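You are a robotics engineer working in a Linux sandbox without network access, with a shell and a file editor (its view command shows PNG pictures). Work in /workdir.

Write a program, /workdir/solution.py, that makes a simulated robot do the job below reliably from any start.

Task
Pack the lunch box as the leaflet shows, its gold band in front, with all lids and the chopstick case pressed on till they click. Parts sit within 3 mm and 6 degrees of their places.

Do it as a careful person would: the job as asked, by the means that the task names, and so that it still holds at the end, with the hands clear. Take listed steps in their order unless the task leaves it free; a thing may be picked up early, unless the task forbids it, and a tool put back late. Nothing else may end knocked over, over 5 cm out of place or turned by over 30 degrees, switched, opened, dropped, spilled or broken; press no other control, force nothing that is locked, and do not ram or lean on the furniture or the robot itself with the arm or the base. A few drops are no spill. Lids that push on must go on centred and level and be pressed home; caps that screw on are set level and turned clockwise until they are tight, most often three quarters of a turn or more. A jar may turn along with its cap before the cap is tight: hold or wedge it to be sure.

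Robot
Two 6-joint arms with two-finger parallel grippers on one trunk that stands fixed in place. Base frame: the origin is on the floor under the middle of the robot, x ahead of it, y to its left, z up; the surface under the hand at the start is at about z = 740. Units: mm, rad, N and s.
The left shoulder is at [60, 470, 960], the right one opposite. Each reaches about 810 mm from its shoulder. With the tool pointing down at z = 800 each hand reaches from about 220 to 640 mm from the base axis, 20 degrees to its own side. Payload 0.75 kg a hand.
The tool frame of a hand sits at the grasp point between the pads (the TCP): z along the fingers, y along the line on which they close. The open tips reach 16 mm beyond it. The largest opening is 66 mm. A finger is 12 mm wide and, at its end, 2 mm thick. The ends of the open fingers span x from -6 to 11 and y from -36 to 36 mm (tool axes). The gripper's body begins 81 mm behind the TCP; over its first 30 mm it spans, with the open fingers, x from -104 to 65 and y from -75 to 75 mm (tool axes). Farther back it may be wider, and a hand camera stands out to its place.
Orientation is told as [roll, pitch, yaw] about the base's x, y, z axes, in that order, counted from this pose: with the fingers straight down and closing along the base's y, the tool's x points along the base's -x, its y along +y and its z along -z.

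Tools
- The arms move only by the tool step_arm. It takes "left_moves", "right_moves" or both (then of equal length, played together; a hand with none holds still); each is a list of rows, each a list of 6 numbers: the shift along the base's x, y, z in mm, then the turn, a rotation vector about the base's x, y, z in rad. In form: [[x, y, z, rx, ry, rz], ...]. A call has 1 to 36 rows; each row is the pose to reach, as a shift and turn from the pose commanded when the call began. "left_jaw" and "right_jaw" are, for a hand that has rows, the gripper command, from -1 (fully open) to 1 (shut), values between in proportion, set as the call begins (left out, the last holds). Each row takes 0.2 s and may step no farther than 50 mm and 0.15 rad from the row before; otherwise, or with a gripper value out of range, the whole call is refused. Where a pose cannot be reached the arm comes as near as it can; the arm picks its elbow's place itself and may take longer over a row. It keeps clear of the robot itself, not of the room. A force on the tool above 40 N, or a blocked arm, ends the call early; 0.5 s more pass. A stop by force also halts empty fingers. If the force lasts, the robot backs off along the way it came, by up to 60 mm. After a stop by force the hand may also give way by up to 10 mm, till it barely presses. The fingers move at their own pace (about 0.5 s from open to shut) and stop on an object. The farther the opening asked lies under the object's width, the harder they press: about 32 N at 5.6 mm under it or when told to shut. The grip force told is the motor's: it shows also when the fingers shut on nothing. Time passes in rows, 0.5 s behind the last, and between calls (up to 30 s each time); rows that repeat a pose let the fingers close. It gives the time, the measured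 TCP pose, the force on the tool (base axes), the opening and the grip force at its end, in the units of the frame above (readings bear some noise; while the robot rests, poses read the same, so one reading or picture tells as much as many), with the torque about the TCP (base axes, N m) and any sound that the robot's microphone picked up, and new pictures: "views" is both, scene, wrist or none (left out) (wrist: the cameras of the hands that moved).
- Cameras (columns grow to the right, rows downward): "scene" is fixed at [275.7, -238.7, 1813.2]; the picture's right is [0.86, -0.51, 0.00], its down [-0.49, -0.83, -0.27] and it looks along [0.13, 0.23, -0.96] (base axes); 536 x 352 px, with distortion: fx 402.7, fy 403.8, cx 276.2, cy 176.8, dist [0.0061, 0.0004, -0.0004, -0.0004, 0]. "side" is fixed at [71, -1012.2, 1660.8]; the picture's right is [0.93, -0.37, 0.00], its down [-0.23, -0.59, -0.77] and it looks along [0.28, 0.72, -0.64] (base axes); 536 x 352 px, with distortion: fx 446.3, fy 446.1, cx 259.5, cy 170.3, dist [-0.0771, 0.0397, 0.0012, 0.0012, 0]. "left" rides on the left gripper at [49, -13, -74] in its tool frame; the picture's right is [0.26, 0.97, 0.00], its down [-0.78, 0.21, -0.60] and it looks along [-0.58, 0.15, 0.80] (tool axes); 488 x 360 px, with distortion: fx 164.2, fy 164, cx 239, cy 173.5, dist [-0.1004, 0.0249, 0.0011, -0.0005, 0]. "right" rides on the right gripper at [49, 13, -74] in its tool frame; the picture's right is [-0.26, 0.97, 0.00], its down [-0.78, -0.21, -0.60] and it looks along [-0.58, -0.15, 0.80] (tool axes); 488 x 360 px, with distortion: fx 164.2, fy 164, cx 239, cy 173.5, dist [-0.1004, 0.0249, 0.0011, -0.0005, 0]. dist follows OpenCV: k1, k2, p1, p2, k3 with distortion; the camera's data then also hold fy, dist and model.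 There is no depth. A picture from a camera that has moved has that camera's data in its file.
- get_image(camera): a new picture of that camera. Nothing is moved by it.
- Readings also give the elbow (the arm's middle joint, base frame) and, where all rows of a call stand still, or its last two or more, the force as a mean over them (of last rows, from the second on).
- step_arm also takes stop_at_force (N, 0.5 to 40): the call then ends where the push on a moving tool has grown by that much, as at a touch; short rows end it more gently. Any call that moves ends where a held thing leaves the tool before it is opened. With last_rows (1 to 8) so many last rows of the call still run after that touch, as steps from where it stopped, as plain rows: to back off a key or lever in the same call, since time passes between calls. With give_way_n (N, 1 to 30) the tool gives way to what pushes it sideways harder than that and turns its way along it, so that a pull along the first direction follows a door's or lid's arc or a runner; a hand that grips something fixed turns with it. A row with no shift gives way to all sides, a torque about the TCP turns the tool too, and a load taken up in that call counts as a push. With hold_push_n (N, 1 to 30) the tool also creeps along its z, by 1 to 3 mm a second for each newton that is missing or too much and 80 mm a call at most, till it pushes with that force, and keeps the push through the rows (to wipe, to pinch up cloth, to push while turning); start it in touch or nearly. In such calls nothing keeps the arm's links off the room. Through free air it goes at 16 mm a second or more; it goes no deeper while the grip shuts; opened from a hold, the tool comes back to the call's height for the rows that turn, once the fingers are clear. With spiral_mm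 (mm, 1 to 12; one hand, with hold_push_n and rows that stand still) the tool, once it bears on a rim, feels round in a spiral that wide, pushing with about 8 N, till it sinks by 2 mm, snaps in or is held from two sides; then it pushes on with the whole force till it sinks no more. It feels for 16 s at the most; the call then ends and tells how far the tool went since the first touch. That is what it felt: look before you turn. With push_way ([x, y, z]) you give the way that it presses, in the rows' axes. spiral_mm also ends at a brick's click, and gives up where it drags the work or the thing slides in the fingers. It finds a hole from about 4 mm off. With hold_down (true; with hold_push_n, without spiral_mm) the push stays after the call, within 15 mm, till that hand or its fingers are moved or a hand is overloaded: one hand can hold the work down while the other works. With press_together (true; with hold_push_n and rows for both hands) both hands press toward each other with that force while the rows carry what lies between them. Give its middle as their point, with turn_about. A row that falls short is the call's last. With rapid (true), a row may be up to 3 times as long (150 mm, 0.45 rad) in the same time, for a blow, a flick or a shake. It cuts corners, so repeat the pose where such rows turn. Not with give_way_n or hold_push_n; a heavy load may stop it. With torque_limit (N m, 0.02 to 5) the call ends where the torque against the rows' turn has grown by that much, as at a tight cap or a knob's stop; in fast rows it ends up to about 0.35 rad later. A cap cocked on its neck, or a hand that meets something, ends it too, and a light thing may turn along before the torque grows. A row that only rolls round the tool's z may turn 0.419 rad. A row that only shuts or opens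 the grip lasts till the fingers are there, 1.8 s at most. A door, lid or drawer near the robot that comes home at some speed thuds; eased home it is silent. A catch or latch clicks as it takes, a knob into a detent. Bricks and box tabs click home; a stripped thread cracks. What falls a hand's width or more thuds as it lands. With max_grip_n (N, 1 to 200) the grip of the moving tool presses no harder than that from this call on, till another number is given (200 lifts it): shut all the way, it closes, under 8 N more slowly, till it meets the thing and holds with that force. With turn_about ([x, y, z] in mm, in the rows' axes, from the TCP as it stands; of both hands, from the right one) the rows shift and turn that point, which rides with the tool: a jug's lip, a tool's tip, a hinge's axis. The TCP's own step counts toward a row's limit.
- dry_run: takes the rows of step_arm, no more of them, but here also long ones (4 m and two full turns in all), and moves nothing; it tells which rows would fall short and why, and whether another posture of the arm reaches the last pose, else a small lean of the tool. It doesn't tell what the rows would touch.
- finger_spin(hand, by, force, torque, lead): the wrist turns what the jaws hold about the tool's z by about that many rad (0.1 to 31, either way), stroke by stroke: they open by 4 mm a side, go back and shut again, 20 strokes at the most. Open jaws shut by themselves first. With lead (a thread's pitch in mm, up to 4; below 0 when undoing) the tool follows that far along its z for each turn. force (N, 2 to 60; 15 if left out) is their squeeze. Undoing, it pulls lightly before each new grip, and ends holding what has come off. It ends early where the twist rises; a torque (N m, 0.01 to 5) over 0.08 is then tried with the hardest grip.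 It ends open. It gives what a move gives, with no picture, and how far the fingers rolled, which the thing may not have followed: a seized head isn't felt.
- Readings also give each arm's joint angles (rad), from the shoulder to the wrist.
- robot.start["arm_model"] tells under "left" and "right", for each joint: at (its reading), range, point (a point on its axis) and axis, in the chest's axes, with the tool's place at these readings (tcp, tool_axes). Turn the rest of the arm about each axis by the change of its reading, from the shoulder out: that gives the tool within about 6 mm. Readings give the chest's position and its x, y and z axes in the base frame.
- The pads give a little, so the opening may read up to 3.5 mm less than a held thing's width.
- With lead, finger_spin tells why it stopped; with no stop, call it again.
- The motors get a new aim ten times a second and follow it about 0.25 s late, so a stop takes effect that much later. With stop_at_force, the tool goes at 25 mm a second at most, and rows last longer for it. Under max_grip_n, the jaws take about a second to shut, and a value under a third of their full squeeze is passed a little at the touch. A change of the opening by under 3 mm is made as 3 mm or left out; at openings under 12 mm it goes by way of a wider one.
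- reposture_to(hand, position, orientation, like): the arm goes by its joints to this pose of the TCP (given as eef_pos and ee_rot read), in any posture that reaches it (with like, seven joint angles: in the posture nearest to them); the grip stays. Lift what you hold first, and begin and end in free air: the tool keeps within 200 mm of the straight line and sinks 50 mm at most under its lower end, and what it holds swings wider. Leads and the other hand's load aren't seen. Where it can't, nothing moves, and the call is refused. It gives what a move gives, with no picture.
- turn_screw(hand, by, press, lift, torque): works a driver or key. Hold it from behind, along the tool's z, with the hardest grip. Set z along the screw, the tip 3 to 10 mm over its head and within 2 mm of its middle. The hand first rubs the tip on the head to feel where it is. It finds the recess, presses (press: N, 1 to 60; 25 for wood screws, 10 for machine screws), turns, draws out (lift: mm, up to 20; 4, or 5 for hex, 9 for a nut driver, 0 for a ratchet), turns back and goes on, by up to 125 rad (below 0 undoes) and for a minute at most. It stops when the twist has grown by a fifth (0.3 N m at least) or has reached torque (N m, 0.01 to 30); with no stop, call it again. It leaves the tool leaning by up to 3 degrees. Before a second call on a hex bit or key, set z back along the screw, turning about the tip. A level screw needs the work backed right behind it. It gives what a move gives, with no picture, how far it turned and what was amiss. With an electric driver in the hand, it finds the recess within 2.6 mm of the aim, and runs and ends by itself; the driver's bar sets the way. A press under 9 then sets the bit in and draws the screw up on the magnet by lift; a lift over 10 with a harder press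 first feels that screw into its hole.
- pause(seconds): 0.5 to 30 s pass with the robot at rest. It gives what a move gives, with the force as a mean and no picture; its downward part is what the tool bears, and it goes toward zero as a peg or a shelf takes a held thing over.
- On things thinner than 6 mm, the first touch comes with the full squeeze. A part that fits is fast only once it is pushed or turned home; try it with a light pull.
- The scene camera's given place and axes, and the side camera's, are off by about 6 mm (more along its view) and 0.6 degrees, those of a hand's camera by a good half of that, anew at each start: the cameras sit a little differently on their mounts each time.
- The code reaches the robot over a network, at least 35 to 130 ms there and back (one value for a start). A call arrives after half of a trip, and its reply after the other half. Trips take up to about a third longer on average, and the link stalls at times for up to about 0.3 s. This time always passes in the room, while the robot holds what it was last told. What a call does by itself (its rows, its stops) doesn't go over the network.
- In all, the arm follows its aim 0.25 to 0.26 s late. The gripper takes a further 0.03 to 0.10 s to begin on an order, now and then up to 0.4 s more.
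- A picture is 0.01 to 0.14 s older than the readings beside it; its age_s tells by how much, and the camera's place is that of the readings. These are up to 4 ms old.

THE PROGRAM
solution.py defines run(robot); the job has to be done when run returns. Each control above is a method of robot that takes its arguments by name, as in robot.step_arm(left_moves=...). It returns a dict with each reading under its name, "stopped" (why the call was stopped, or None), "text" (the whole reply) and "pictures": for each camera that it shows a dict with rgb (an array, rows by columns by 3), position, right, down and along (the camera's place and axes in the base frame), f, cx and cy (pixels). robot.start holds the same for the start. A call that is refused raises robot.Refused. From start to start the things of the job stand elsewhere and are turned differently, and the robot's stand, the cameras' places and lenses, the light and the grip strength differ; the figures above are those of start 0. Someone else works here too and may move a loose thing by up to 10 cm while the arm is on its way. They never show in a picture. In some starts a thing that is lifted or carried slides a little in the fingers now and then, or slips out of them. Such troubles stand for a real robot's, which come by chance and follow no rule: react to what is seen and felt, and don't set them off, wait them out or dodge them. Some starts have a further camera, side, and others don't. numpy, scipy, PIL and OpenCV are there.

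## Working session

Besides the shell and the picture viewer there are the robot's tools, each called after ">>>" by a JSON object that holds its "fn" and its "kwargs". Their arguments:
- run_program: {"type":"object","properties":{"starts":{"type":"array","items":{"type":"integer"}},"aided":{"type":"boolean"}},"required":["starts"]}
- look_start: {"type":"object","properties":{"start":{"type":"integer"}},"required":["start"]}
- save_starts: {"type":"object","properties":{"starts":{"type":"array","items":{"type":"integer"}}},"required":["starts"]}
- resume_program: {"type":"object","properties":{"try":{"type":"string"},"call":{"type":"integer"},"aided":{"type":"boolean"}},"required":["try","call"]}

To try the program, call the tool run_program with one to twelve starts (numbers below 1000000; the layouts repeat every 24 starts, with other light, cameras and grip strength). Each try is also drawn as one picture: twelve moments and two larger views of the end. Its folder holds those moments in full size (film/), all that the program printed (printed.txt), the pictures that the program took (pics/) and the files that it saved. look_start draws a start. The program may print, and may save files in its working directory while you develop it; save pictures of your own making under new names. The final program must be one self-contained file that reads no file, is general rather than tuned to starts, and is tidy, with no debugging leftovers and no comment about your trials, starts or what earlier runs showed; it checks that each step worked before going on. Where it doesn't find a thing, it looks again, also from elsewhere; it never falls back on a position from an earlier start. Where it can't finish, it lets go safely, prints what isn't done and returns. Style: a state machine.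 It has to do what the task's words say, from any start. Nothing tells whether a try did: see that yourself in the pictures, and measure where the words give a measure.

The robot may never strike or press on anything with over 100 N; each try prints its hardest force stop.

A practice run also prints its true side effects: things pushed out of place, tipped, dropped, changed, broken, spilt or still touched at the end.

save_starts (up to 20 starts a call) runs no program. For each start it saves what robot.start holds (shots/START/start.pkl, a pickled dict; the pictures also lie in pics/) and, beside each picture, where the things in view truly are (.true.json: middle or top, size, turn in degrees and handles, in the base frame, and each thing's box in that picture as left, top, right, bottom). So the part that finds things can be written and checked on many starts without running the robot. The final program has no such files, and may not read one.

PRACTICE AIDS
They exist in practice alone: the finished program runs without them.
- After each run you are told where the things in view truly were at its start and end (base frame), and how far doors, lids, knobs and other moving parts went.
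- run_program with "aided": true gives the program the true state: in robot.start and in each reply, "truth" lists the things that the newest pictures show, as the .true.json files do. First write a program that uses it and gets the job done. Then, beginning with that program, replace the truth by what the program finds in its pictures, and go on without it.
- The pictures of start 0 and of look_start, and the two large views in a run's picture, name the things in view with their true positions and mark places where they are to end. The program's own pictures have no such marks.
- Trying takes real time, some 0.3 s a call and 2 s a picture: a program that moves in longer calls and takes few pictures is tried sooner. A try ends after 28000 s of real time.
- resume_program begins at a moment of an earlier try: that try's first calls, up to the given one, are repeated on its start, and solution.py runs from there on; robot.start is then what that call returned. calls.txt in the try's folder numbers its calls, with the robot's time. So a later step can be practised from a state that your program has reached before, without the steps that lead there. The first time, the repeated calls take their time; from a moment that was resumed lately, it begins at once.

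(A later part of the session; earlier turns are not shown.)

```bash
cd /workdir; cat src/g_plan.py; cat harness.py
```

```text
# ---------------------------------------------------------------- planning

PAD = np.array([2.5, 0.0, 12.0])                    # where the pads meet a part, tool axes
LEANS = np.radians([0, 5, -5, 10, -10, 15, -15, 20, -20, 25, 30, 35])
ASKEW = 12.0                                        # the effort of holding a food otherwise than square
TRAY_SHIFT = 34.0                                   # how far the tray may be drawn aside
HOVER = 75.0                                        # the most that a hand rises straight above a grip


def finger_points():
    rows = [(2.5 + x * (5.5 + 0.33 * d), y * min(2 + 0.4 * d, 27), 16 - d)
            for d in np.r_[0:48:3, 48:90:10] for x in np.linspace(-1, 1, 3 + d // 7) for y in (0, 0.5, 1)]
    return np.array(rows)


FINGER = finger_points()
PALM = np.array([(x, y, -81.0) for x in np.linspace(-104, 65, 12) for y in np.linspace(-75, 75, 11)]
                + [(x, y, -62.0) for x in (35, 50, 65) for y in (-30, -15, 0, 15, 30)])


def hand_points(width):
    """Points on the fingers and on the gripper's body, tool axes."""
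    finger = FINGER + [0, width / 2, 0]
    return np.vstack([finger, finger * [1, -1, 1], PALM])


def pinching(point, yaw, lean):
    """The tool's pose with the pads at this point."""
    tool = hand_turn(yaw, lean)
    return np.array(point, float) - tool @ PAD, tool


def grips(kind):
    """(effort, the tool's pose in the part's frame) for each way to hold a part, the easiest first."""
    offsets = {LONG_DIVIDER: (20, 35, 50, 65, 80, 95), SHORT_DIVIDER: (20, 30, 40, 50, 60)}.get(kind, (0,))
    yaws = (0.0,) if kind in (CUP, CUP_LID) else (0.0, np.pi)
    found = [((lean / 0.2) ** 2 + (offset / 40) ** 2, pinching((side * offset, 0, kind.pinch[1]), yaw, lean))
             for offset in offsets for side in ((1, -1) if offset else (1,)) for yaw in yaws for lean in LEANS]
    if kind.edible:
        found += [(ASKEW + (lean / 0.2) ** 2, pinching((0, 0, kind.pinch[1]), yaw, lean))
                  for yaw in np.radians(np.arange(15, 360, 15)) for lean in (0.0, 0.25)]
    return sorted(found, key=lambda option: option[0])


def alike(kind, pose, tilted):
    """(effort, pose) for the poses in which a part may be taken to lie; tilted ones right themselves in the grip."""
    if kind in (CUP, CUP_LID):
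        return [(0.0, (pose[0], rot_z(yaw))) for yaw in np.radians(np.arange(0, 360, 15))]
    if not tilted:
        return [(0.0, compose(pose, flat_pose(0, 0, 0, yaw))) for yaw in ((0,) if kind.round else (0, np.pi))]
    pivot = kind.pinch[1] * UP
    return [((tilt / 0.05) ** 2, compose(pose, (pivot - turn([tilt, 0, 0]) @ pivot, turn([tilt, 0, 0]))))
            for tilt in np.radians([0, 4, -4, 8, -8, 12, -12, 16, -16, 20, -20])]


def strain(arm, pose):
    """How hard a pose is on the arm, coming from above."""
    margin = min(arm.margin(pose), arm.margin(raised(pose, HOVER)))
    return np.inf if margin < 1 else 20 / (margin + 4) + 0.2 * arm.joints(pose)[5] ** 2


def easiest(arm, grip, poses, solids, width, room):
    """The least effort, and its part pose, with which the hand has this grip on one of the poses.

    The fingers are to have some clearance at this opening, and should have room mm more.
    """
    best, points = (np.inf, None), apply(grip, hand_points(width))
    for effort, pose in sorted(((e + strain(arm, compose(p, grip)), p) for e, p in poses), key=lambda option: option[0]):
        if effort >= best[0]:
            break
        gap = clearance(apply(pose, points), solids)
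        effort += 4 * max(0.0, 1 - gap / room) ** 2
        if gap > -1.5 and effort < best[0]:
            best = effort, pose
    return best


@dataclass
class Transfer:
    """How one hand takes a part and where it puts it; grip is the tool's pose in the part's frame."""
    effort: float = np.inf
    arm: Arm = None
    grip: tuple = None
    start: tuple = None
    goal: tuple = None
    final: bool = False         # whether the goal is the part's place, and not a stop on the way
    base: Part = None           # the part from which the goal is reckoned, if not from the box


def plan_transfer(arms, kind, start, goal, solids):
    best = Transfer()
    starts, goals = alike(kind, start, True), alike(kind, goal, False)
    for (effort, grip), arm in itertools.product(grips(kind), arms):
        if effort >= best.effort:
            break
        putting, end = easiest(arm, grip, goals, solids, kind.pinch[0], 4.0)
        if effort + putting < best.effort:
            taking, begin = easiest(arm, grip, starts, solids, kind.pinch[0], 8.0)
            if effort + putting + taking < best.effort:
                best = Transfer(effort + putting + taking, arm, grip, begin, end)
    return best


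def parking(scene, part):
    """Free places to stand a small part for a while: on the box's lid or the tray, and in the box once that is divided."""
    spots = []
    if part.kind in (CUP, CUP_LID) and not scene.lid.packed:
        spots += [compose(scene.lid.pose, flat_pose(x, y, LID_TOP)) for x in (-86, -29, 29, 86) for y in (-56, 56)]
    if part.kind.edible:
        spots += [compose(scene.tray, flat_pose(x, y, 4.0)) for x in (-68, 0, 68) for y in (-40, 40)]
    if part.kind.round and scene.of(SHORT_DIVIDER)[0].packed:
        spots += [compose(scene.box, other.place) for other in scene.of(RICE, CUP) if other is not part]
    others = [other for other in scene.parts if other not in (part, scene.lid)]
    return [spot for spot in spots if distance(spot, part.pose) > 12
            and all(beyond(spot[0], other.pose, other.kind.size, other.kind.round) > 26 for other in others)]


def plan_route(scene, arms, part, goals):
    """The first transfer on the easiest way to one of the goals: straight there, or by way of a parking place.

    Gives the transfer, and whether it ends at a goal.
    """
    solids = scene.solids(without=[part, part.base] if part.clicked else [part])

    def onward(start):
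        return min((plan_transfer(arms, part.kind, start, goal, solids) for goal in goals), key=lambda t: t.effort)
    direct = onward(part.pose)
    best = direct.effort, direct, True
    for spot in parking(scene, part) if direct.effort > 16 else ():
        first = plan_transfer(arms, part.kind, part.pose, spot, solids)
        if first.effort + 8 < best[0]:
            best = min(best, (first.effort + 8 + onward(spot).effort, first, False), key=lambda option: option[0])
    return best[1:]


def box_room(scene, box):
    """How far the box in this pose keeps from the things that stay where they are."""
    edge = footprint(box, BOX)
    fixed = [(scene.tray, TRAY), (scene.holder, HOLDER)] + [(part.pose, part.kind.size) for part in scene.of(BOX_LID, CASE)]
    return min(min(beyond(edge, pose, size).min(), beyond(footprint(pose, size), box, BOX).min()) for pose, size in fixed)


def plan_station(scene, arms):
    """The effort and the pose in which the box, band in front, is easiest to pack.

    That is near the table's edge, and as near the tray as it can be; it is to do even if the box falls a little short.
    """
    options, home = [(np.inf, None)], scene.box
    for turned in np.radians([0, -6, -12, -18, -24]):
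        x = max(scene.edge + BOX[1] / 2 - 6, 298.0) + 25 * abs(turned)
        boxes = (flat_pose(x, y, TABLE, turned - np.pi / 2) for y in np.arange(30.0, -260.0, -3.0))
        box = next((box for box in boxes if box_room(scene, box) > 14
                    and arms[1].margin(compose(box, pinching((0, 0, 70), 0, 0))) > 20), None)
        if box is not None:
            scene.move_box((box[0] + [3, -5, 0], box[1]))
            walls = scene.solids(without=scene.parts)
            efforts = [plan_transfer(arms, part.kind, part.pose, scene.place_of(part), walls).effort
                       for part in scene.parts[:8]]
            say('station', box[0], np.degrees(turned), np.round(efforts, 1)) #dbg
            options.append((sum(efforts[:2]) + 0.3 * np.minimum(efforts[2:], 20).sum() + (turned / 0.15) ** 2, box))
            scene.move_box(home)
    return min(options, key=lambda option: option[0])


def tray_is_in_the_way(scene, arms):
    """Whether the box would be much easier to pack with the tray drawn aside."""
    effort = plan_station(scene, arms)[0]
    scene.slide_tray(TRAY_SHIFT)
    easier = plan_station(scene, arms)[0] + 15 < effort
    scene.slide_tray(-TRAY_SHIFT)
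    return easier


def between(a, b):
    """Poses from a to b, about 10 mm apart at the box's corners."""
    step = difference(b, a)
    count = int((length(step[:3]) + 140 * length(step[3:])) / 10) + 1
    return [nudged(a, step * (i + 1) / count) for i in range(count)]


def plan_slide(scene, station):
    """The poses through which the box slides to its station, straight or by way of a turning place."""
    def worth(path):
        back = footprint(scene.box, BOX)[:, 0].max() + 4
        room = min(min(box_room(scene, box), 14 + back - footprint(box, BOX)[:, 0].max()) for box in path[1::2] + path[-1:])
        return min(room, 12.0) - 0.05 * len(path)
    paths = [between(scene.box, station)]
    if worth(paths[0]) < 8:
        for dx, dy, share in itertools.product((0, 40, 80), (20, -15, -50), (0.0, 0.5)):
            middle = flat_pose(*station[0] + [dx, dy, 0], yaw_of(scene.box) + share * wrap(yaw_of(station) - yaw_of(scene.box)))
            paths.append(between(scene.box, middle) + between(middle, station))
            paths.append(between(scene.box, middle) + between(middle, (middle[0], station[1]))
                         + between((middle[0], station[1]), station))
    return max(paths, key=worth)


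def plan_drag(scene, arms, path):
    """The hand and its grip on a wall that take the box farthest along a path, and how many poses far."""
    best = (np.inf, None, None, 0)
    solids = scene.solids(walls=False)
    for side, offset, flip, lean, arm in itertools.product(range(4), (-55, -28, 28, 55), (0, np.pi), (0, 0.25, 0.5), arms):
        wall = flat_pose(0, 0, 0, side * np.pi / 2)
        grip = compose(wall, pinching((offset, (BOX[1 - side % 2] - WALL) / 2, BOX[2] - 14), flip, lean))
        tools = [compose(box, grip) for box in [scene.box] + path]
        if strain(arm, tools[0]) < np.inf:
            rolls = np.array([arm.joints(tool)[5] for tool in tools])
            count = len(list(itertools.takewhile(lambda tool: strain(arm, tool) < np.inf, tools[1:])))
            count = min([count] + list(np.flatnonzero(abs(np.diff(rolls)) > 1)))
            effort = 100 * (1 - count / len(path)) + (lean / 0.3) ** 2 + strain(arm, tools[0]) + strain(arm, tools[count])
            effort += np.mean([abs(np.cross(a[0] - b[0], b[1] @ grip[0])[2]) / 150 for a, b in zip(path[1:], path)] or [0])
            if count and effort < best[0] and all(clearance(apply(tool, hand_points(16)), solids) > 3 for tool in tools[:count + 1:3]):
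                best = effort, arm, grip, count
    return best[1:]
import pickle, traceback, numpy as np, builtins
np.set_printoptions(suppress=True,precision=1,linewidth=170)
class Proxy:
    def __init__(s,robot):
        s._r=robot; s.start=robot.start; s.Refused=robot.Refused; s.log=[('start',None,robot.start)]; s.f=open('dbg.txt','w'); s.extra={}; s.t=0; s.base=0
    def __getattr__(s,n):
        f=getattr(s._r,n)
        def g(**k):
            r=f(**k); s.log.append((n,k,r)); s.t=r.get('time_s',s.t)
            if r.get('stopped'): s.say('STOPPED',r['stopped'])
            for key in r:
                if key not in s.start and not key.endswith('mean force') and 'allow a turn' not in key and key not in('stopped','text','pictures','taken','truth') and 'stopped in' not in key: s.say('KEY',key,r[key])
            for l in r.get('text','').split('\n'):
                if 'click' in l or 'thud' in l or 'slip' in l: s.say('TEXT',l)
            return r
        return g
    def say(s,*a): print(f'[{len(s.log)-1+s.base} {s.t:.0f}s]',*a,file=s.f,flush=True)
class Pk(pickle.Pickler):
    def persistent_id(s,o):
        import core
        if isinstance(o,Proxy): return ('robot',)
        if isinstance(o,core.Kind): return ('kind',o.name)
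        if isinstance(o,dict) and 'text' in o and 'pictures' in o: return ('reply',{k:v for k,v in o.items() if k not in('pictures','truth')})
def dumps(o):
    import io; f=io.BytesIO(); Pk(f).dump(o); return f.getvalue()
def loads(b,robot=None):
    import io,core
    class U(pickle.Unpickler):
        def persistent_load(s,p):
            if p[0]=='robot': return robot
            if p[0]=='reply': return p[1]
            return next(k for k in vars(core).values() if isinstance(k,core.Kind) and k.name==p[1])
    return U(io.BytesIO(b)).load()
def job_at(run,call,robot=None):
    S=pickle.load(open(f'/workdir/runs/{run}/extra.pkl','rb'))['states']; name,b=[(n,b) for c,n,b in S if c<=call][-1]
    job=loads(b,robot); job.resume=getattr(job,name); return job
def resumed(run,call,fn=None):
    def go(robot):
        import core
        job=job_at(run,call,robot); robot.base=call
        for a in job.arms: a.read(robot.start)
        try: (fn or core.Job.run)(job)
        except core.Failed as e: print('Not done',e)
    return wrap(go)
def wrap(fn):
    def run(robot):
        p=Proxy(robot); builtins.say=p.say; builtins.extra=p.extra
        builtins.remember=lambda job,state: p.extra.setdefault('states',[]).append((len(p.log)-1+p.base,state.__name__,(job.__dict__.pop('resume',0),dumps(job))[1]))
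        try: fn(p)
        except Exception: traceback.print_exc(file=p.f); print(traceback.format_exc()[-900:])
        p.extra['base']=p.base; p.extra.pop('scene',None); pickle.dump(p.log,open('log.pkl','wb')); pickle.dump(p.extra,open('extra.pkl','wb')); p.f.close()
    return run
def truths(robot,name,reply=None):
    return [t for t in (reply or robot.start)['truth'] if t['name']==name]
```

>>> {"fn": "run_program", "kwargs": {"starts": [100,101,102,103,104,105,106,107], "aided": true}}

```text
start 100: the program ran to its end; ended at 1876 s after 1125 calls; force stops 0; side effects: none; picture: runs/036_start100/film.png
truly, at the start (base frame, mm): lunch box middle [497.0, -27.0, 767.0], turned -84.0 degrees; long divider middle [623.0, 255.0, 767.0], turned -94.0 degrees; short divider middle [575.0, 258.0, 767.0], turned -94.0 degrees; small croquette middle [346.0, 319.0, 757.0], turned -87.0 degrees; small croquette middle [426.0, 323.0, 757.0], turned -87.0 degrees; chicken bite middle [350.0, 250.0, 760.0], turned -87.0 degrees; chicken bite middle [430.0, 254.0, 760.0], turned -87.0 degrees; rice roll slice middle [354.0, 183.0, 755.0], turned -87.0 degrees; rice roll slice middle [434.0, 187.0, 755.0], turned -87.0 degrees; kimchi cup middle [320.0, 85.0, 754.0], turned -48.0 degrees; kimchi cup middle [298.0, -277.0, 754.0], turned 59.0 degrees; cup lid middle [317.0, -51.0, 745.0], turned 74.0 degrees; cup lid middle [315.0, -195.0, 745.0], turned -100.0 degrees; lunch box lid middle [514.0, -308.0, 757.0], turned -97.0 degrees; chopstick case middle [370.0, -336.0, 749.0], turned -86.0 degrees; steel food tray middle [390.0, 253.0, 745.0], turned -87.0 degrees
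truly, at the end (base frame, mm): lunch box middle [324.0, 11.0, 767.0], turned -92.0 degrees; long divider middle [325.0, 11.0, 767.0], turned -92.0 degrees; short divider middle [324.0, 11.0, 767.0], turned -2.0 degrees; small croquette middle [368.0, 40.0, 757.0], turned -94.0 degrees; small croquette middle [368.0, 90.0, 757.0], turned -92.0 degrees; chicken bite middle [364.0, -72.0, 760.0], turned -93.0 degrees; chicken bite middle [365.0, -22.0, 760.0], turned -92.0 degrees; rice roll slice middle [285.0, 93.0, 755.0], turned -92.0 degrees; rice roll slice middle [284.0, 42.0, 755.0], turned -92.0 degrees; kimchi cup middle [281.0, -18.0, 758.0], turned -12.0 degrees; kimchi cup middle [279.0, -68.0, 758.0], turned 149.0 degrees; cup lid middle [281.0, -18.0, 772.0], turned 100.0 degrees; cup lid middle [279.0, -68.0, 772.0], turned -25.0 degrees; lunch box lid middle [324.0, 11.0, 804.0], turned -92.0 degrees; chopstick case middle [324.0, 11.0, 824.0], turned -92.0 degrees; steel food tray middle [390.0, 253.0, 745.0], turned -87.0 degrees
truly, parts that move: pizza box left lid wing turns from 90 (shut) to 0 (open) degrees: 0 at the start, 0 to 0 on the way, 0 at the end; pizza box lid flap turns from 90 (shut) to 0 (open) degrees: 0 at the start, 0 to 0 on the way, 0 at the end

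start 101: the program ran to its end; ended at 1968 s after 1191 calls; force stops 0; side effects: none; picture: runs/036_start101/film.png
truly, at the start (base frame, mm): lunch box middle [448.0, -130.0, 767.0], turned -90.0 degrees; long divider middle [580.0, 155.0, 767.0], turned -92.0 degrees; short divider middle [532.0, 157.0, 767.0], turned -92.0 degrees; small croquette middle [310.0, 182.0, 757.0], turned -92.0 degrees; small croquette middle [390.0, 180.0, 757.0], turned -92.0 degrees; chicken bite middle [309.0, 113.0, 760.0], turned -92.0 degrees; chicken bite middle [389.0, 111.0, 760.0], turned -92.0 degrees; rice roll slice middle [307.0, 46.0, 755.0], turned -92.0 degrees; rice roll slice middle [387.0, 44.0, 755.0], turned -92.0 degrees; kimchi cup middle [297.0, -106.0, 754.0], turned 132.0 degrees; kimchi cup middle [265.0, -364.0, 754.0], turned 58.0 degrees; cup lid middle [256.0, -182.0, 745.0], turned -78.0 degrees; cup lid middle [263.0, -292.0, 745.0], turned -78.0 degrees; lunch box lid middle [479.0, -360.0, 757.0], turned 1.0 degrees; chopstick case middle [333.0, -425.0, 749.0], turned -90.0 degrees; steel food tray middle [349.0, 113.0, 745.0], turned -92.0 degrees
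truly, at the end (base frame, mm): lunch box middle [304.0, -95.0, 767.0], turned -97.0 degrees; long divider middle [304.0, -95.0, 767.0], turned -97.0 degrees; short divider middle [304.0, -95.0, 767.0], turned -7.0 degrees; small croquette middle [355.0, -19.0, 757.0], turned -97.0 degrees; small croquette middle [350.0, -70.0, 757.0], turned -97.0 degrees; chicken bite middle [336.0, -182.0, 760.0], turned -97.0 degrees; chicken bite middle [343.0, -130.0, 760.0], turned -97.0 degrees; rice roll slice middle [267.0, -60.0, 755.0], turned -98.0 degrees; rice roll slice middle [273.0, -9.0, 755.0], turned -98.0 degrees; kimchi cup middle [258.0, -119.0, 758.0], turned -153.0 degrees; kimchi cup middle [253.0, -171.0, 758.0], turned 118.0 degrees; cup lid middle [258.0, -119.0, 771.0], turned 26.0 degrees; cup lid middle [253.0, -170.0, 772.0], turned 11.0 degrees; lunch box lid middle [304.0, -95.0, 804.0], turned 83.0 degrees; chopstick case middle [304.0, -95.0, 824.0], turned -97.0 degrees; pizza box lid flap middle [408.0, -580.0, 741.0], turned to 0.0 degrees (shut 90.0, open 0.0)
truly, parts that move: pizza box lid flap turns from 90 (shut) to 0 (open) degrees: 0 at the start, 0 to 0 on the way, 0 at the end

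start 102: the program ran to its end; ended at 1934 s after 1126 calls; force stops 0; side effects: none; picture: runs/036_start102/film.png
truly, at the start (base frame, mm): lunch box middle [590.0, -92.0, 767.0], turned -95.0 degrees; long divider middle [653.0, 161.0, 767.0], turned -101.0 degrees; short divider middle [606.0, 170.0, 767.0], turned -101.0 degrees; small croquette middle [388.0, 241.0, 757.0], turned -82.0 degrees; small croquette middle [467.0, 252.0, 757.0], turned -82.0 degrees; chicken bite middle [398.0, 173.0, 760.0], turned -82.0 degrees; chicken bite middle [477.0, 184.0, 760.0], turned -82.0 degrees; rice roll slice middle [407.0, 106.0, 755.0], turned -82.0 degrees; rice roll slice middle [487.0, 117.0, 755.0], turned -82.0 degrees; kimchi cup middle [449.0, 9.0, 754.0], turned -152.0 degrees; kimchi cup middle [437.0, -59.0, 754.0], turned 172.0 degrees; cup lid middle [422.0, -147.0, 745.0], turned -91.0 degrees; cup lid middle [413.0, -241.0, 745.0], turned -87.0 degrees; lunch box lid middle [566.0, -370.0, 757.0], turned -90.0 degrees; chopstick case middle [385.0, -382.0, 749.0], turned -65.0 degrees; steel food tray middle [437.0, 179.0, 745.0], turned -82.0 degrees
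truly, at the end (base frame, mm): lunch box middle [378.0, -65.0, 767.0], turned -91.0 degrees; long divider middle [378.0, -66.0, 767.0], turned -91.0 degrees; short divider middle [378.0, -65.0, 767.0], turned -1.0 degrees; small croquette middle [421.0, 15.0, 757.0], turned -91.0 degrees; small croquette middle [420.0, -36.0, 757.0], turned -91.0 degrees; chicken bite middle [418.0, -97.0, 760.0], turned -93.0 degrees; chicken bite middle [418.0, -148.0, 760.0], turned -92.0 degrees; rice roll slice middle [337.0, -34.0, 755.0], turned -91.0 degrees; rice roll slice middle [338.0, 17.0, 755.0], turned -91.0 degrees; kimchi cup middle [336.0, -94.0, 758.0], turned -109.0 degrees; kimchi cup middle [334.0, -145.0, 758.0], turned -144.0 degrees; cup lid middle [336.0, -94.0, 771.0], turned -61.0 degrees; cup lid middle [334.0, -145.0, 771.0], turned -29.0 degrees; lunch box lid middle [378.0, -65.0, 804.0], turned -91.0 degrees; chopstick case middle [378.0, -65.0, 824.0], turned 89.0 degrees; pizza box left lid wing middle [413.0, -627.0, 741.0], turned to 0.0 degrees (shut 90.0, open 0.0)
truly, parts that move: pizza box left lid wing turns from 90 (shut) to 0 (open) degrees: 0 at the start, 0 to 0 on the way, 0 at the end; pizza box lid flap turns from 90 (shut) to 0 (open) degrees: 0 at the start, 0 to 0 on the way, 0 at the end

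start 103: the program ran to its end; ended at 1743 s after 1094 calls; force stops 0; side effects: none; picture: runs/036_start103/film.png
truly, at the start (base frame, mm): lunch box middle [462.0, -32.0, 767.0], turned -92.0 degrees; long divider middle [529.0, 234.0, 767.0], turned -95.0 degrees; short divider middle [481.0, 238.0, 767.0], turned -95.0 degrees; small croquette middle [306.0, 300.0, 757.0], turned -99.0 degrees; small croquette middle [385.0, 287.0, 757.0], turned -99.0 degrees; chicken bite middle [295.0, 232.0, 760.0], turned -99.0 degrees; chicken bite middle [374.0, 219.0, 760.0], turned -99.0 degrees; rice roll slice middle [284.0, 166.0, 755.0], turned -99.0 degrees; rice roll slice middle [363.0, 153.0, 755.0], turned -99.0 degrees; kimchi cup middle [259.0, -22.0, 754.0], turned -60.0 degrees; kimchi cup middle [297.0, 53.0, 754.0], turned 123.0 degrees; cup lid middle [254.0, -103.0, 745.0], turned -56.0 degrees; cup lid middle [330.0, -170.0, 745.0], turned -173.0 degrees; lunch box lid middle [465.0, -288.0, 757.0], turned -90.0 degrees; chopstick case middle [286.0, -327.0, 749.0], turned -75.0 degrees; steel food tray middle [335.0, 227.0, 745.0], turned -99.0 degrees
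truly, at the end (base frame, mm): lunch box middle [291.0, -17.0, 767.0], turned -90.0 degrees; long divider middle [292.0, -17.0, 767.0], turned -90.0 degrees; short divider middle [291.0, -18.0, 767.0], turned -1.0 degrees; small croquette middle [334.0, 13.0, 757.0], turned -91.0 degrees; small croquette middle [334.0, 64.0, 757.0], turned -91.0 degrees; chicken bite middle [333.0, -101.0, 760.0], turned -91.0 degrees; chicken bite middle [333.0, -48.0, 760.0], turned -91.0 degrees; rice roll slice middle [250.0, 65.0, 755.0], turned -91.0 degrees; rice roll slice middle [250.0, 14.0, 755.0], turned -91.0 degrees; kimchi cup middle [248.0, -98.0, 758.0], turned 29.0 degrees; kimchi cup middle [248.0, -48.0, 758.0], turned 137.0 degrees; cup lid middle [248.0, -48.0, 771.0], turned 48.0 degrees; cup lid middle [248.0, -97.0, 772.0], turned -115.0 degrees; lunch box lid middle [291.0, -17.0, 804.0], turned -91.0 degrees; chopstick case middle [291.0, -17.0, 824.0], turned -91.0 degrees; pizza box lid flap middle [408.0, -479.0, 741.0], turned to 0.0 degrees (shut 90.0, open 0.0)
truly, parts that move: pizza box lid flap turns from 90 (shut) to 0 (open) degrees: 0 at the start, 0 to 0 on the way, 0 at the end

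start 104: the program ran to its end; ended at 1976 s after 1204 calls; force stops 0; side effects: none; picture: runs/036_start104/film.png
truly, at the start (base frame, mm): lunch box middle [548.0, -33.0, 767.0], turned -91.0 degrees; long divider middle [610.0, 241.0, 767.0], turned -100.0 degrees; short divider middle [563.0, 249.0, 767.0], turned -100.0 degrees; small croquette middle [309.0, 320.0, 757.0], turned -91.0 degrees; small croquette middle [389.0, 318.0, 757.0], turned -91.0 degrees; chicken bite middle [309.0, 251.0, 760.0], turned -91.0 degrees; chicken bite middle [389.0, 249.0, 760.0], turned -91.0 degrees; rice roll slice middle [307.0, 184.0, 755.0], turned -91.0 degrees; rice roll slice middle [387.0, 182.0, 755.0], turned -91.0 degrees; kimchi cup middle [382.0, -11.0, 754.0], turned -131.0 degrees; kimchi cup middle [382.0, 69.0, 754.0], turned 6.0 degrees; cup lid middle [299.0, -92.0, 745.0], turned -75.0 degrees; cup lid middle [374.0, -140.0, 745.0], turned -111.0 degrees; lunch box lid middle [538.0, -304.0, 757.0], turned -82.0 degrees; chopstick case middle [344.0, -351.0, 749.0], turned -115.0 degrees; steel food tray middle [349.0, 251.0, 745.0], turned -91.0 degrees
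truly, at the end (base frame, mm): lunch box middle [332.0, 13.0, 767.0], turned -90.0 degrees; long divider middle [333.0, 13.0, 767.0], turned -90.0 degrees; short divider middle [333.0, 13.0, 767.0], turned 0.0 degrees; small croquette middle [375.0, 94.0, 757.0], turned -91.0 degrees; small croquette middle [375.0, 43.0, 757.0], turned -90.0 degrees; chicken bite middle [374.0, -18.0, 760.0], turned -90.0 degrees; chicken bite middle [374.0, -69.0, 760.0], turned -90.0 degrees; rice roll slice middle [291.0, 95.0, 755.0], turned -91.0 degrees; rice roll slice middle [290.0, 45.0, 755.0], turned -91.0 degrees; kimchi cup middle [289.0, -67.0, 758.0], turned -101.0 degrees; kimchi cup middle [290.0, -17.0, 758.0], turned 38.0 degrees; cup lid middle [290.0, -17.0, 771.0], turned 27.0 degrees; cup lid middle [289.0, -67.0, 772.0], turned -21.0 degrees; lunch box lid middle [332.0, 13.0, 804.0], turned -90.0 degrees; chopstick case middle [332.0, 13.0, 824.0], turned -90.0 degrees; steel food tray middle [349.0, 251.0, 745.0], turned -91.0 degrees
truly, parts that move: pizza box left lid wing turns from 90 (shut) to 0 (open) degrees: 0 at the start, 0 to 0 on the way, 0 at the end; pizza box lid flap turns from 90 (shut) to 0 (open) degrees: 0 at the start, 0 to 0 on the way, 0 at the end

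start 105: the program ran to its end; ended at 1528 s after 948 calls; force stops 0; side effects: none; picture: runs/036_start105/film.png
truly, at the start (base frame, mm): lunch box middle [448.0, 20.0, 767.0], turned -90.0 degrees; long divider middle [515.0, 282.0, 767.0], turned -82.0 degrees; short divider middle [468.0, 276.0, 767.0], turned -82.0 degrees; small croquette middle [269.0, 342.0, 757.0], turned -83.0 degrees; small croquette middle [349.0, 352.0, 757.0], turned -83.0 degrees; chicken bite middle [279.0, 274.0, 760.0], turned -83.0 degrees; chicken bite middle [358.0, 284.0, 760.0], turned -83.0 degrees; rice roll slice middle [287.0, 207.0, 755.0], turned -83.0 degrees; rice roll slice middle [367.0, 217.0, 755.0], turned -83.0 degrees; kimchi cup middle [592.0, 98.0, 754.0], turned 165.0 degrees; kimchi cup middle [233.0, -200.0, 754.0], turned 63.0 degrees; cup lid middle [282.0, -30.0, 745.0], turned 63.0 degrees; cup lid middle [298.0, -124.0, 745.0], turned 149.0 degrees; lunch box lid middle [487.0, -251.0, 757.0], turned -88.0 degrees; chopstick case middle [317.0, -275.0, 749.0], turned -77.0 degrees; divider holder middle [491.0, 279.0, 747.0], turned -82.0 degrees
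truly, at the end (base frame, mm): lunch box middle [297.0, 25.0, 767.0], turned -91.0 degrees; long divider middle [296.0, 25.0, 767.0], turned -91.0 degrees; short divider middle [297.0, 24.0, 767.0], turned -1.0 degrees; small croquette middle [340.0, 105.0, 757.0], turned -92.0 degrees; small croquette middle [339.0, 54.0, 757.0], turned -92.0 degrees; chicken bite middle [338.0, -6.0, 760.0], turned -93.0 degrees; chicken bite middle [338.0, -59.0, 760.0], turned -91.0 degrees; rice roll slice middle [257.0, 107.0, 755.0], turned -91.0 degrees; rice roll slice middle [255.0, 56.0, 755.0], turned -92.0 degrees; kimchi cup middle [254.0, -56.0, 758.0], turned 104.0 degrees; kimchi cup middle [253.0, -5.0, 758.0], turned 154.0 degrees; cup lid middle [253.0, -5.0, 771.0], turned 46.0 degrees; cup lid middle [254.0, -56.0, 771.0], turned -136.0 degrees; lunch box lid middle [297.0, 25.0, 804.0], turned -91.0 degrees; chopstick case middle [297.0, 25.0, 824.0], turned -91.0 degrees; steel food tray middle [318.0, 280.0, 745.0], turned -83.0 degrees
truly, parts that move: pizza box left lid wing turns from 90 (shut) to 0 (open) degrees: 0 at the start, 0 to 0 on the way, 0 at the end; pizza box lid flap turns from 90 (shut) to 0 (open) degrees: 0 at the start, 0 to 0 on the way, 0 at the end

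start 106: the program ran to its end; ended at 1822 s after 1080 calls; force stops 0; side effects: none; picture: runs/036_start106/film.png
truly, at the start (base frame, mm): lunch box middle [423.0, -122.0, 767.0], turned -90.0 degrees; long divider middle [552.0, 129.0, 767.0], turned -102.0 degrees; short divider middle [505.0, 139.0, 767.0], turned -102.0 degrees; small croquette middle [309.0, 222.0, 757.0], turned -86.0 degrees; small croquette middle [389.0, 228.0, 757.0], turned -86.0 degrees; chicken bite middle [315.0, 153.0, 760.0], turned -86.0 degrees; chicken bite middle [395.0, 159.0, 760.0], turned -86.0 degrees; rice roll slice middle [320.0, 86.0, 755.0], turned -86.0 degrees; rice roll slice middle [400.0, 92.0, 755.0], turned -86.0 degrees; kimchi cup middle [267.0, -6.0, 754.0], turned -3.0 degrees; kimchi cup middle [249.0, -112.0, 754.0], turned -117.0 degrees; cup lid middle [255.0, -197.0, 745.0], turned -112.0 degrees; cup lid middle [279.0, -276.0, 745.0], turned -109.0 degrees; lunch box lid middle [481.0, -387.0, 757.0], turned -97.0 degrees; chopstick case middle [298.0, -422.0, 749.0], turned -58.0 degrees; steel food tray middle [355.0, 157.0, 745.0], turned -86.0 degrees
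truly, at the end (base frame, mm): lunch box middle [299.0, -81.0, 767.0], turned -92.0 degrees; long divider middle [299.0, -81.0, 767.0], turned -92.0 degrees; short divider middle [299.0, -81.0, 767.0], turned -2.0 degrees; small croquette middle [342.0, -52.0, 757.0], turned -93.0 degrees; small croquette middle [343.0, 0.0, 757.0], turned -92.0 degrees; chicken bite middle [339.0, -164.0, 760.0], turned -92.0 degrees; chicken bite middle [341.0, -114.0, 760.0], turned -94.0 degrees; rice roll slice middle [260.0, 2.0, 755.0], turned -92.0 degrees; rice roll slice middle [258.0, -50.0, 755.0], turned -92.0 degrees; kimchi cup middle [254.0, -160.0, 758.0], turned 93.0 degrees; kimchi cup middle [256.0, -109.0, 758.0], turned -27.0 degrees; cup lid middle [256.0, -109.0, 772.0], turned -8.0 degrees; cup lid middle [254.0, -160.0, 771.0], turned -20.0 degrees; lunch box lid middle [299.0, -81.0, 804.0], turned -92.0 degrees; chopstick case middle [299.0, -81.0, 824.0], turned 88.0 degrees; pizza box lid flap middle [408.0, -580.0, 741.0], turned to 0.0 degrees (shut 90.0, open 0.0)
truly, parts that move: pizza box lid flap turns from 90 (shut) to 0 (open) degrees: 0 at the start, 0 to 0 on the way, 0 at the end

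start 107: the program ran to its end; ended at 1991 s after 1236 calls; force stops 0; side effects: none; picture: runs/036_start107/film.png
truly, at the start (base frame, mm): lunch box middle [548.0, -22.0, 767.0], turned -79.0 degrees; long divider middle [636.0, 250.0, 767.0], turned -83.0 degrees; short divider middle [588.0, 244.0, 767.0], turned -83.0 degrees; small croquette middle [397.0, 315.0, 757.0], turned -95.0 degrees; small croquette middle [477.0, 307.0, 757.0], turned -95.0 degrees; chicken bite middle [391.0, 246.0, 760.0], turned -95.0 degrees; chicken bite middle [471.0, 238.0, 760.0], turned -95.0 degrees; rice roll slice middle [385.0, 179.0, 755.0], turned -95.0 degrees; rice roll slice middle [465.0, 172.0, 755.0], turned -95.0 degrees; kimchi cup middle [357.0, -24.0, 754.0], turned 68.0 degrees; kimchi cup middle [362.0, 69.0, 754.0], turned 110.0 degrees; cup lid middle [343.0, -113.0, 745.0], turned -81.0 degrees; cup lid middle [357.0, -189.0, 745.0], turned -69.0 degrees; lunch box lid middle [582.0, -299.0, 757.0], turned -102.0 degrees; chopstick case middle [391.0, -340.0, 749.0], turned -111.0 degrees; steel food tray middle [431.0, 243.0, 745.0], turned -95.0 degrees
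truly, at the end (base frame, mm): lunch box middle [375.0, 6.0, 767.0], turned -90.0 degrees; long divider middle [376.0, 6.0, 767.0], turned -90.0 degrees; short divider middle [375.0, 6.0, 767.0], turned 0.0 degrees; small croquette middle [417.0, 37.0, 757.0], turned -91.0 degrees; small croquette middle [417.0, 88.0, 757.0], turned -90.0 degrees; chicken bite middle [418.0, -75.0, 760.0], turned -89.0 degrees; chicken bite middle [418.0, -25.0, 760.0], turned -91.0 degrees; rice roll slice middle [334.0, 87.0, 755.0], turned -91.0 degrees; rice roll slice middle [332.0, 37.0, 755.0], turned -91.0 degrees; kimchi cup middle [333.0, -23.0, 758.0], turned 83.0 degrees; kimchi cup middle [334.0, -77.0, 758.0], turned 140.0 degrees; cup lid middle [333.0, -23.0, 771.0], turned -6.0 degrees; cup lid middle [334.0, -77.0, 771.0], turned -9.0 degrees; lunch box lid middle [375.0, 6.0, 804.0], turned -90.0 degrees; chopstick case middle [375.0, 6.0, 824.0], turned -90.0 degrees; steel food tray middle [431.0, 243.0, 745.0], turned -95.0 degrees
truly, parts that move: pizza box left lid wing turns from 90 (shut) to 0 (open) degrees: 0 at the start, 0 to 0 on the way, 0 at the end; pizza box lid flap turns from 90 (shut) to 0 (open) degrees: 0 at the start, 0 to 0 on the way, 0 at the end
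```

```bash
cd /workdir/tmp; python sm.py $(cd ../runs; ls -d 036_*) | grep -v "STATE shift" | cut -c1-260; grep -H "STOPPED\|thud" ../runs/0[23]*/dbg.txt | cut -c1-220
```

```text
== 036_start100
[150 310s] STATE search_part cup lid
[401 739s] PLACED croquette [ 1.3 -0.8  0. ] 1.1 False is 1.6 mm and 1 degrees off its place
[517 928s] PLACED chicken bite [1.4 0.5 0. ] 1.1 False is 1.5 mm and 1 degrees off its place
[569 1016s] STOPPED stopped in row 6 (left hand): the held thing left the tool; the commanded pose is now the measured one
[569 1016s] STATE recover chicken bite
[575 1025s] STATE search_part chicken bite
[783 1366s] PLACED kimchi cup [-1.5  0.2  0. ] 1.3 False is 1.6 mm and 0 degrees off its place
[886 1515s] PLACED cup lid [-0.9  1.5  0. ] 0.1 True is 1.8 mm and 0 degrees off its place
chick 0.6/-1 | chick 1.1/0 | chops 0.0/0 | croqu 0.7/-2 | croqu 1.4/0 | cup 0.3z27 | cup 1.0z27 | kimch 0.3z4 | kimch 1.0z4 | long 1.0/0 | lunch 0.0/0 | rice 1.0/0 | rice 1.5/0 | short 0.0/0
== 036_start101
[325 592s] STATE try_again short divider
[356 658s] STATE try_again short divider
[357 660s] STATE search_goal short divider
[361 668s] STATE put_back short divider
[423 782s] STATE recover short divider
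[423 782s] STATE try_again short divider
[521 945s] PLACED croquette [-1.2 -1.7  0. ] 0.2 False is 2.0 mm and 0 degrees off its place
[982 1671s] PLACED cup lid [-1.9  0.2  0. ] 0.1 True is 1.9 mm and 0 degrees off its place
chick 0.9/0 | chick 1.0/0 | chops 0.0/0 | croqu 0.4/0 | croqu 0.9/0 | cup 1.1z27 | cup 1.2z26 | kimch 0.9z4 | kimch 1.2z4 | long 0.0/0 | lunch 0.0/0 | rice 1.0/-1 | rice 1.3/-1 | short 0.0/0
== 036_start102
[350 671s] STATE recover short divider
[350 671s] STATE try_again short divider
[444 829s] PLACED croquette [-3.1 -1.4  0. ] 1.6 False is 3.4 mm and 2 degrees off its place
[592 1091s] PLACED chicken bite [ 0.2 -1.6  0. ] 0.7 False is 1.6 mm and 1 degrees off its place
chick 1.1/-1 | chick 1.9/-2 | chops 0.0/0 | croqu 1.0/0 | croqu 1.1/0 | cup 0.8z26 | cup 1.1z26 | kimch 0.8z4 | kimch 1.1z4 | long 1.0/0 | lunch 0.0/0 | rice 0.7/0 | rice 0.9/0 | short 0.0/0
== 036_start103
[460 792s] PLACED croquette [ 1.2 -1.1  0. ] 1.1 False is 1.7 mm and 1 degrees off its place
[576 978s] PLACED chicken bite [-2.4  0.1  0. ] 0.4 False is 2.4 mm and 0 degrees off its place
[843 1384s] PLACED cup lid [-2.3  0.4  0. ] 0.0 True is 2.3 mm and 0 degrees off its place
[945 1523s] PLACED cup lid [-0.9 -1.4  0. ] 0.2 True is 1.7 mm and 0 degrees off its place
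chick 0.6/-1 | chick 2.5/-1 | chops 0.0/-1 | croqu 0.9/-1 | croqu 0.9/-1 | cup 0.9z26 | cup 1.7z27 | kimch 0.9z4 | kimch 0.9z4 | long 1.0/0 | lunch 0.0/-1 | rice 1.3/-1 | rice 1.3/-1 | short 1.0/-1
== 036_start104
[452 809s] PLACED croquette [-1.1 -1.   0. ] 0.6 False is 1.5 mm and 1 degrees off its place
[565 995s] PLACED chicken bite [2.9 0.1 0. ] 1.3 False is 2.9 mm and 1 degrees off its place
[802 1381s] PLACED kimchi cup [-0.5 -1.9  0. ] 0.1 False is 2.0 mm and 0 degrees off its place
[827 1420s] PLACED kimchi cup [-0.8 -1.9  0. ] 0.5 False is 2.1 mm and 0 degrees off its place
[924 1561s] PLACED cup lid [-1.9  1.4  0. ] 0.1 True is 2.4 mm and 0 degrees off its place
[949 1599s] PLACED cup lid [ 2.  -1.4  0. ] 0.1 True is 2.4 mm and 0 degrees off its place
[1052 1744s] PLACED cup lid [-2.8 -0.7  0. ] 0.6 True is 2.9 mm and 0 degrees off its place
chick 0.6/0 | chick 0.6/0 | chops 0.0/0 | croqu 0.9/-1 | croqu 0.9/0 | cup 0.6z26 | cup 1.7z27 | kimch 0.6z4 | kimch 1.7z4 | long 1.0/0 | lunch 0.0/0 | rice 1.3/-1 | rice 1.5/-1 | short 1.0/0
== 036_start105
chick 0.7/-2 | chick 1.8/0 | chops 0.0/0 | croqu 1.0/-1 | croqu 1.1/-1 | cup 0.7z26 | cup 1.2z26 | kimch 0.7z4 | kimch 1.2z4 | long 1.0/0 | lunch 0.0/0 | rice 0.4/-1 | rice 0.9/0 | short 1.0/0
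== 036_start106
[147 308s] STATE search_part kimchi cup
[934 1592s] PLACED cup lid [-1.7  0.6  0. ] 0.0 True is 1.8 mm and 0 degrees off its place
chick 0.6/0 | chick 1.3/-2 | chops 0.0/0 | croqu 0.3/-1 | croqu 1.5/0 | cup 1.0z26 | cup 1.0z27 | juice 690.9/2 | kimch 1.0z4 | kimch 1.0z4 | long 0.0/0 | lunch 0.0/0 | rice 0.4/0 | rice 1.0/0 | short 0.0/0
== 036_start107
[506 905s] PLACED chicken bite [ 6.2 -1.3  0. ] 2.0 False is 6.3 mm and 2 degrees off its place
[675 1181s] PLACED rice roll [1.5 0.4 0. ] 0.4 False is 1.5 mm and 0 degrees off its place
[963 1616s] PLACED croquette [-1.4 -0.9  0. ] 0.3 False is 1.7 mm and 0 degrees off its place
[1181 1915s] PLACED chopstick case [4.5 0.6 0.5] 0.2 False is not clicked home
chick 0.9/-1 | chick 0.9/1 | chops 0.0/0 | croqu 0.6/-1 | croqu 0.6/0 | cup 1.5z26 | cup 2.0z26 | kimch 1.5z4 | kimch 2.0z4 | long 1.0/0 | lunch 0.0/0 | rice 0.9/-1 | rice 1.3/-1 | short 0.0/0
../runs/020_start7/dbg.txt:[826 1395s] STOPPED stopped in row 12 (left hand): the force on the tool passed its limit at 40 N (the readings are from after the stop) (hand on the other arm); the commanded pose is now the m
../runs/020_start7/dbg.txt:[829 1399s] STOPPED stopped in row 5 (right hand): the force on the tool passed its limit at 40 N (the readings are from after the stop) (hand on the other arm); the commanded pose is now the m
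../runs/020_start7/dbg.txt:[832 1403s] STOPPED stopped in row 4 (right hand): the force on the tool passed its limit at 40 N (the readings are from after the stop); the commanded pose is now the measured one
../runs/022_start7/dbg.txt:[1015 1729s] STOPPED stopped in row 33 (right hand): the held thing left the tool; the commanded pose is now the measured one
../runs/028_start11/dbg.txt:[714 1299s] STOPPED stopped in row 11 (left hand): the held thing left the tool; the commanded pose is now the measured one
../runs/032_start14/dbg.txt:[1087 1752s] STOPPED stopped in row 2 (right hand): the force on the tool passed its limit at 40 N (the readings are from after the stop); the commanded pose is now the measured one
../runs/033_start21/dbg.txt:[715 1231s] STOPPED stopped in row 4 (right hand): the held thing left the tool; the commanded pose is now the measured one
../runs/033_start23/dbg.txt:[220 439s] STOPPED stopped in row 14 (right hand): the held thing left the tool; the commanded pose is now the measured one
../runs/033_start23/dbg.txt:[1156 1933s] STOPPED stopped in row 7 (right hand): the held thing left the tool; the commanded pose is now the measured one
../runs/033_start24/dbg.txt:[685 1236s] STOPPED stopped in row 13 (left hand): the held thing left the tool; the commanded pose is now the measured one
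../runs/036_start100/dbg.txt:[569 1016s] STOPPED stopped in row 6 (left hand): the held thing left the tool; the commanded pose is now the measured one
```

```bash
cd /workdir/runs; for f in 022_start7 028_start11 033_start21 033_start23 033_start24 036_start100; do echo == $f; grep -B12 -A1 "held thing left" $f/dbg.txt | grep "STATE\|left the" | cut -c1-100; done; sed -n '/^\[3[0-9][0-9] /p;/^\[4[0-5][0-9] /p' 036_start101/dbg.txt | grep -v "sink\|nudge" | cut -c1-200 | head -70
```

```text
== 022_start7
[1006 1702s] STATE try_again cup lid
[1007 1704s] STATE carry cup lid
[1015 1729s] STOPPED stopped in row 33 (right hand): the held thing left the tool; the commanded pos
[1015 1729s] STATE recover cup lid
== 028_start11
[702 1275s] STATE take rice roll
[713 1296s] STATE carry rice roll
[714 1299s] STOPPED stopped in row 11 (left hand): the held thing left the tool; the commanded pose 
[714 1299s] STATE recover rice roll
== 033_start21
[703 1205s] STATE approach chicken bite
[707 1217s] STATE take chicken bite
[715 1231s] STOPPED stopped in row 4 (right hand): the held thing left the tool; the commanded pose 
[715 1231s] STATE recover chicken bite
== 033_start23
[204 409s] STATE clear_way cup lid
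[204 409s] STATE approach cup lid
[210 420s] STATE take cup lid
[219 435s] STATE carry cup lid
[220 439s] STOPPED stopped in row 14 (right hand): the held thing left the tool; the commanded pose 
[220 439s] STATE recover cup lid
[1135 1896s] STATE search_part chopstick case
[1138 1902s] STATE next_step chopstick case
[1138 1902s] STATE approach chopstick case
[1144 1911s] STATE take chopstick case
[1156 1933s] STOPPED stopped in row 7 (right hand): the held thing left the tool; the commanded pose
[1156 1933s] STATE recover chopstick case
== 033_start24
[675 1216s] STATE take rice roll
[684 1232s] STATE carry rice roll
[685 1236s] STOPPED stopped in row 13 (left hand): the held thing left the tool; the commanded pose 
[685 1236s] STATE recover rice roll
== 036_start100
[556 993s] STATE take chicken bite
[569 1016s] STOPPED stopped in row 6 (left hand): the held thing left the tool; the commanded pose i
[569 1016s] STATE recover chicken bite
[300 546s] STATE carry short divider
[303 553s]   fits [(0.84, 36), (0.84, 36)]
[303 553s] held [ 0.9  0.3 -0.3  0.2 -1.3  0. ] (0.84, 36) 2.4
[303 553s] box left [-0.1 -0.7  0.4 -0. ] 0.94 31 0.0
[307 559s]   fits [(0.88, 37), (0.88, 37)]
[307 559s] held [0.1 0.1 0.5 0.1 0.4 0. ] (0.88, 37) 2.4
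[307 559s] box left [0.  0.4 0.5 0.1] 0.92 23 0.0
[309 563s] over [-0.4 -0.4 -0.2  0.   0.1 -0.6]
[309 563s] STATE slot_in short divider
[325 592s]   fits [(0.66, 29), (0.82, 37)]
[325 592s] held [-2.1 -0.7 -1.7 -0.4  4.2 -0. ] (0.82, 37) 2.4
[325 592s] down [ 3.2 -6.  41.2 -2.2 -5.8 -0.3] 17.9
[325 592s] STATE try_again short divider
[326 594s] STATE carry short divider
[330 604s]   fits [(0.82, 36), (0.81, 35)]
[330 604s] held [-0.3  0.3  2.1  0.4  1.3 -0. ] (0.82, 36) 2.4
[330 604s] box left [-0.1 -0.8  0.4 -0.2] 0.94 29 0.0
[336 620s]   fits [(0.84, 37), (0.86, 37)]
[336 620s] held [0.  0.2 0.9 0.2 0.1 0. ] (0.84, 37) 2.4
[336 620s] box left [0.  0.3 0.5 0.2] 0.96 22 0.0
[341 631s] over [ 0.1  0.9 -0.4  0.2 -0.   0.5]
[341 631s] STATE slot_in short divider
[356 658s]   fits [(0.89, 39), (0.89, 39)]
[356 658s] held [-0.3  0.  -0.6 -0.1  0.3  0.1] (0.89, 39) 2.4
[356 658s] down [-1.2 -4.6 37.2 -2.6  0.9  1.2] 3.3
[356 658s] STATE try_again short divider
[357 660s] STATE search_goal short divider
[361 668s] box right [0.5 0.8 0.1 0.1] 0.92 98 50.7
[361 668s] STATE put_back short divider
[380 702s] STATE next_step short divider
[380 702s] STATE approach short divider
[380 702s]   short False 342.0624828863318 1.49502635977268
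[380 702s] plan left 6.1 [50.  0. 35.] 10.0 True
[383 708s] part short divider left [-1.   1.7 -0.2  0.2] 0.94 128
[386 714s] part short divider left [-1.6  0.7 -0.2  0.1] 0.91 110
[386 714s] STATE take short divider
[389 716s] part short divider left [-1.   0.3 -0.2 -0. ] 0.86 101
[395 726s] gripped 2.4 29.8 [-2.1  0.9  0.2  0.2  1.1 -0. ]
[397 730s] STATE carry short divider
[401 741s]   fits [(0.9, 27), (0.9, 27)]
[401 741s] held [-0.3  0.2  0.1  0.1 -0.2 -0. ] (0.9, 27) 2.4
[401 741s] box left [ 0.  -0.1  0.3 -0.2] 0.93 26 0.0
[405 746s]   fits [(0.97, 30), (0.97, 30)]
[405 746s] held [ 0.2  0.1 -0.   0.1 -0.5 -0. ] (0.97, 30) 2.4
[405 746s] box left [-0.  -0.   0.1  0.3] 0.86 19 0.0
[410 757s] over [-0.9  0.5 -2.6  0.3  0.1 -0.3]
[410 757s] STATE slot_in short divider
[423 782s]   fits [(0.58, 18), (0.73, 22)]
[423 782s] held [-4.2  0.1  8.6  0.1 13.9 -0. ] (0.73, 22) 2.4
[423 782s] STATE recover short divider
[423 782s] STATE try_again short divider
[424 784s] STATE carry short divider
[428 794s]   fits [(1.0, 29), (1.0, 30)]
[428 794s] held [-0.6  0.   0.2 -0.   1.1  0. ] (1.0, 29) 2.4
[428 794s] box left [ 0.4  2.7  0.2 -0.6] 0.96 24 0.0
[434 810s]   fits [(1.0, 30), (1.0, 29)]
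[434 810s] held [ 1.8  0.  -2.4 -0.  -4.5  0. ] (1.0, 30) 2.4
[434 810s] box left [0.1 0.6 0.2 0.2] 0.87 20 0.0
[439 821s] over [ 0.6  0.6 -1.6  0.3  0.2 -0.1]
[439 821s] STATE slot_in short divider
[451 843s]   fits [(0.73, 22), (0.73, 22)]
[451 843s] held [-0.1 -0.   0.2  0.   0.2  0. ] (0.73, 22) 2.4
```

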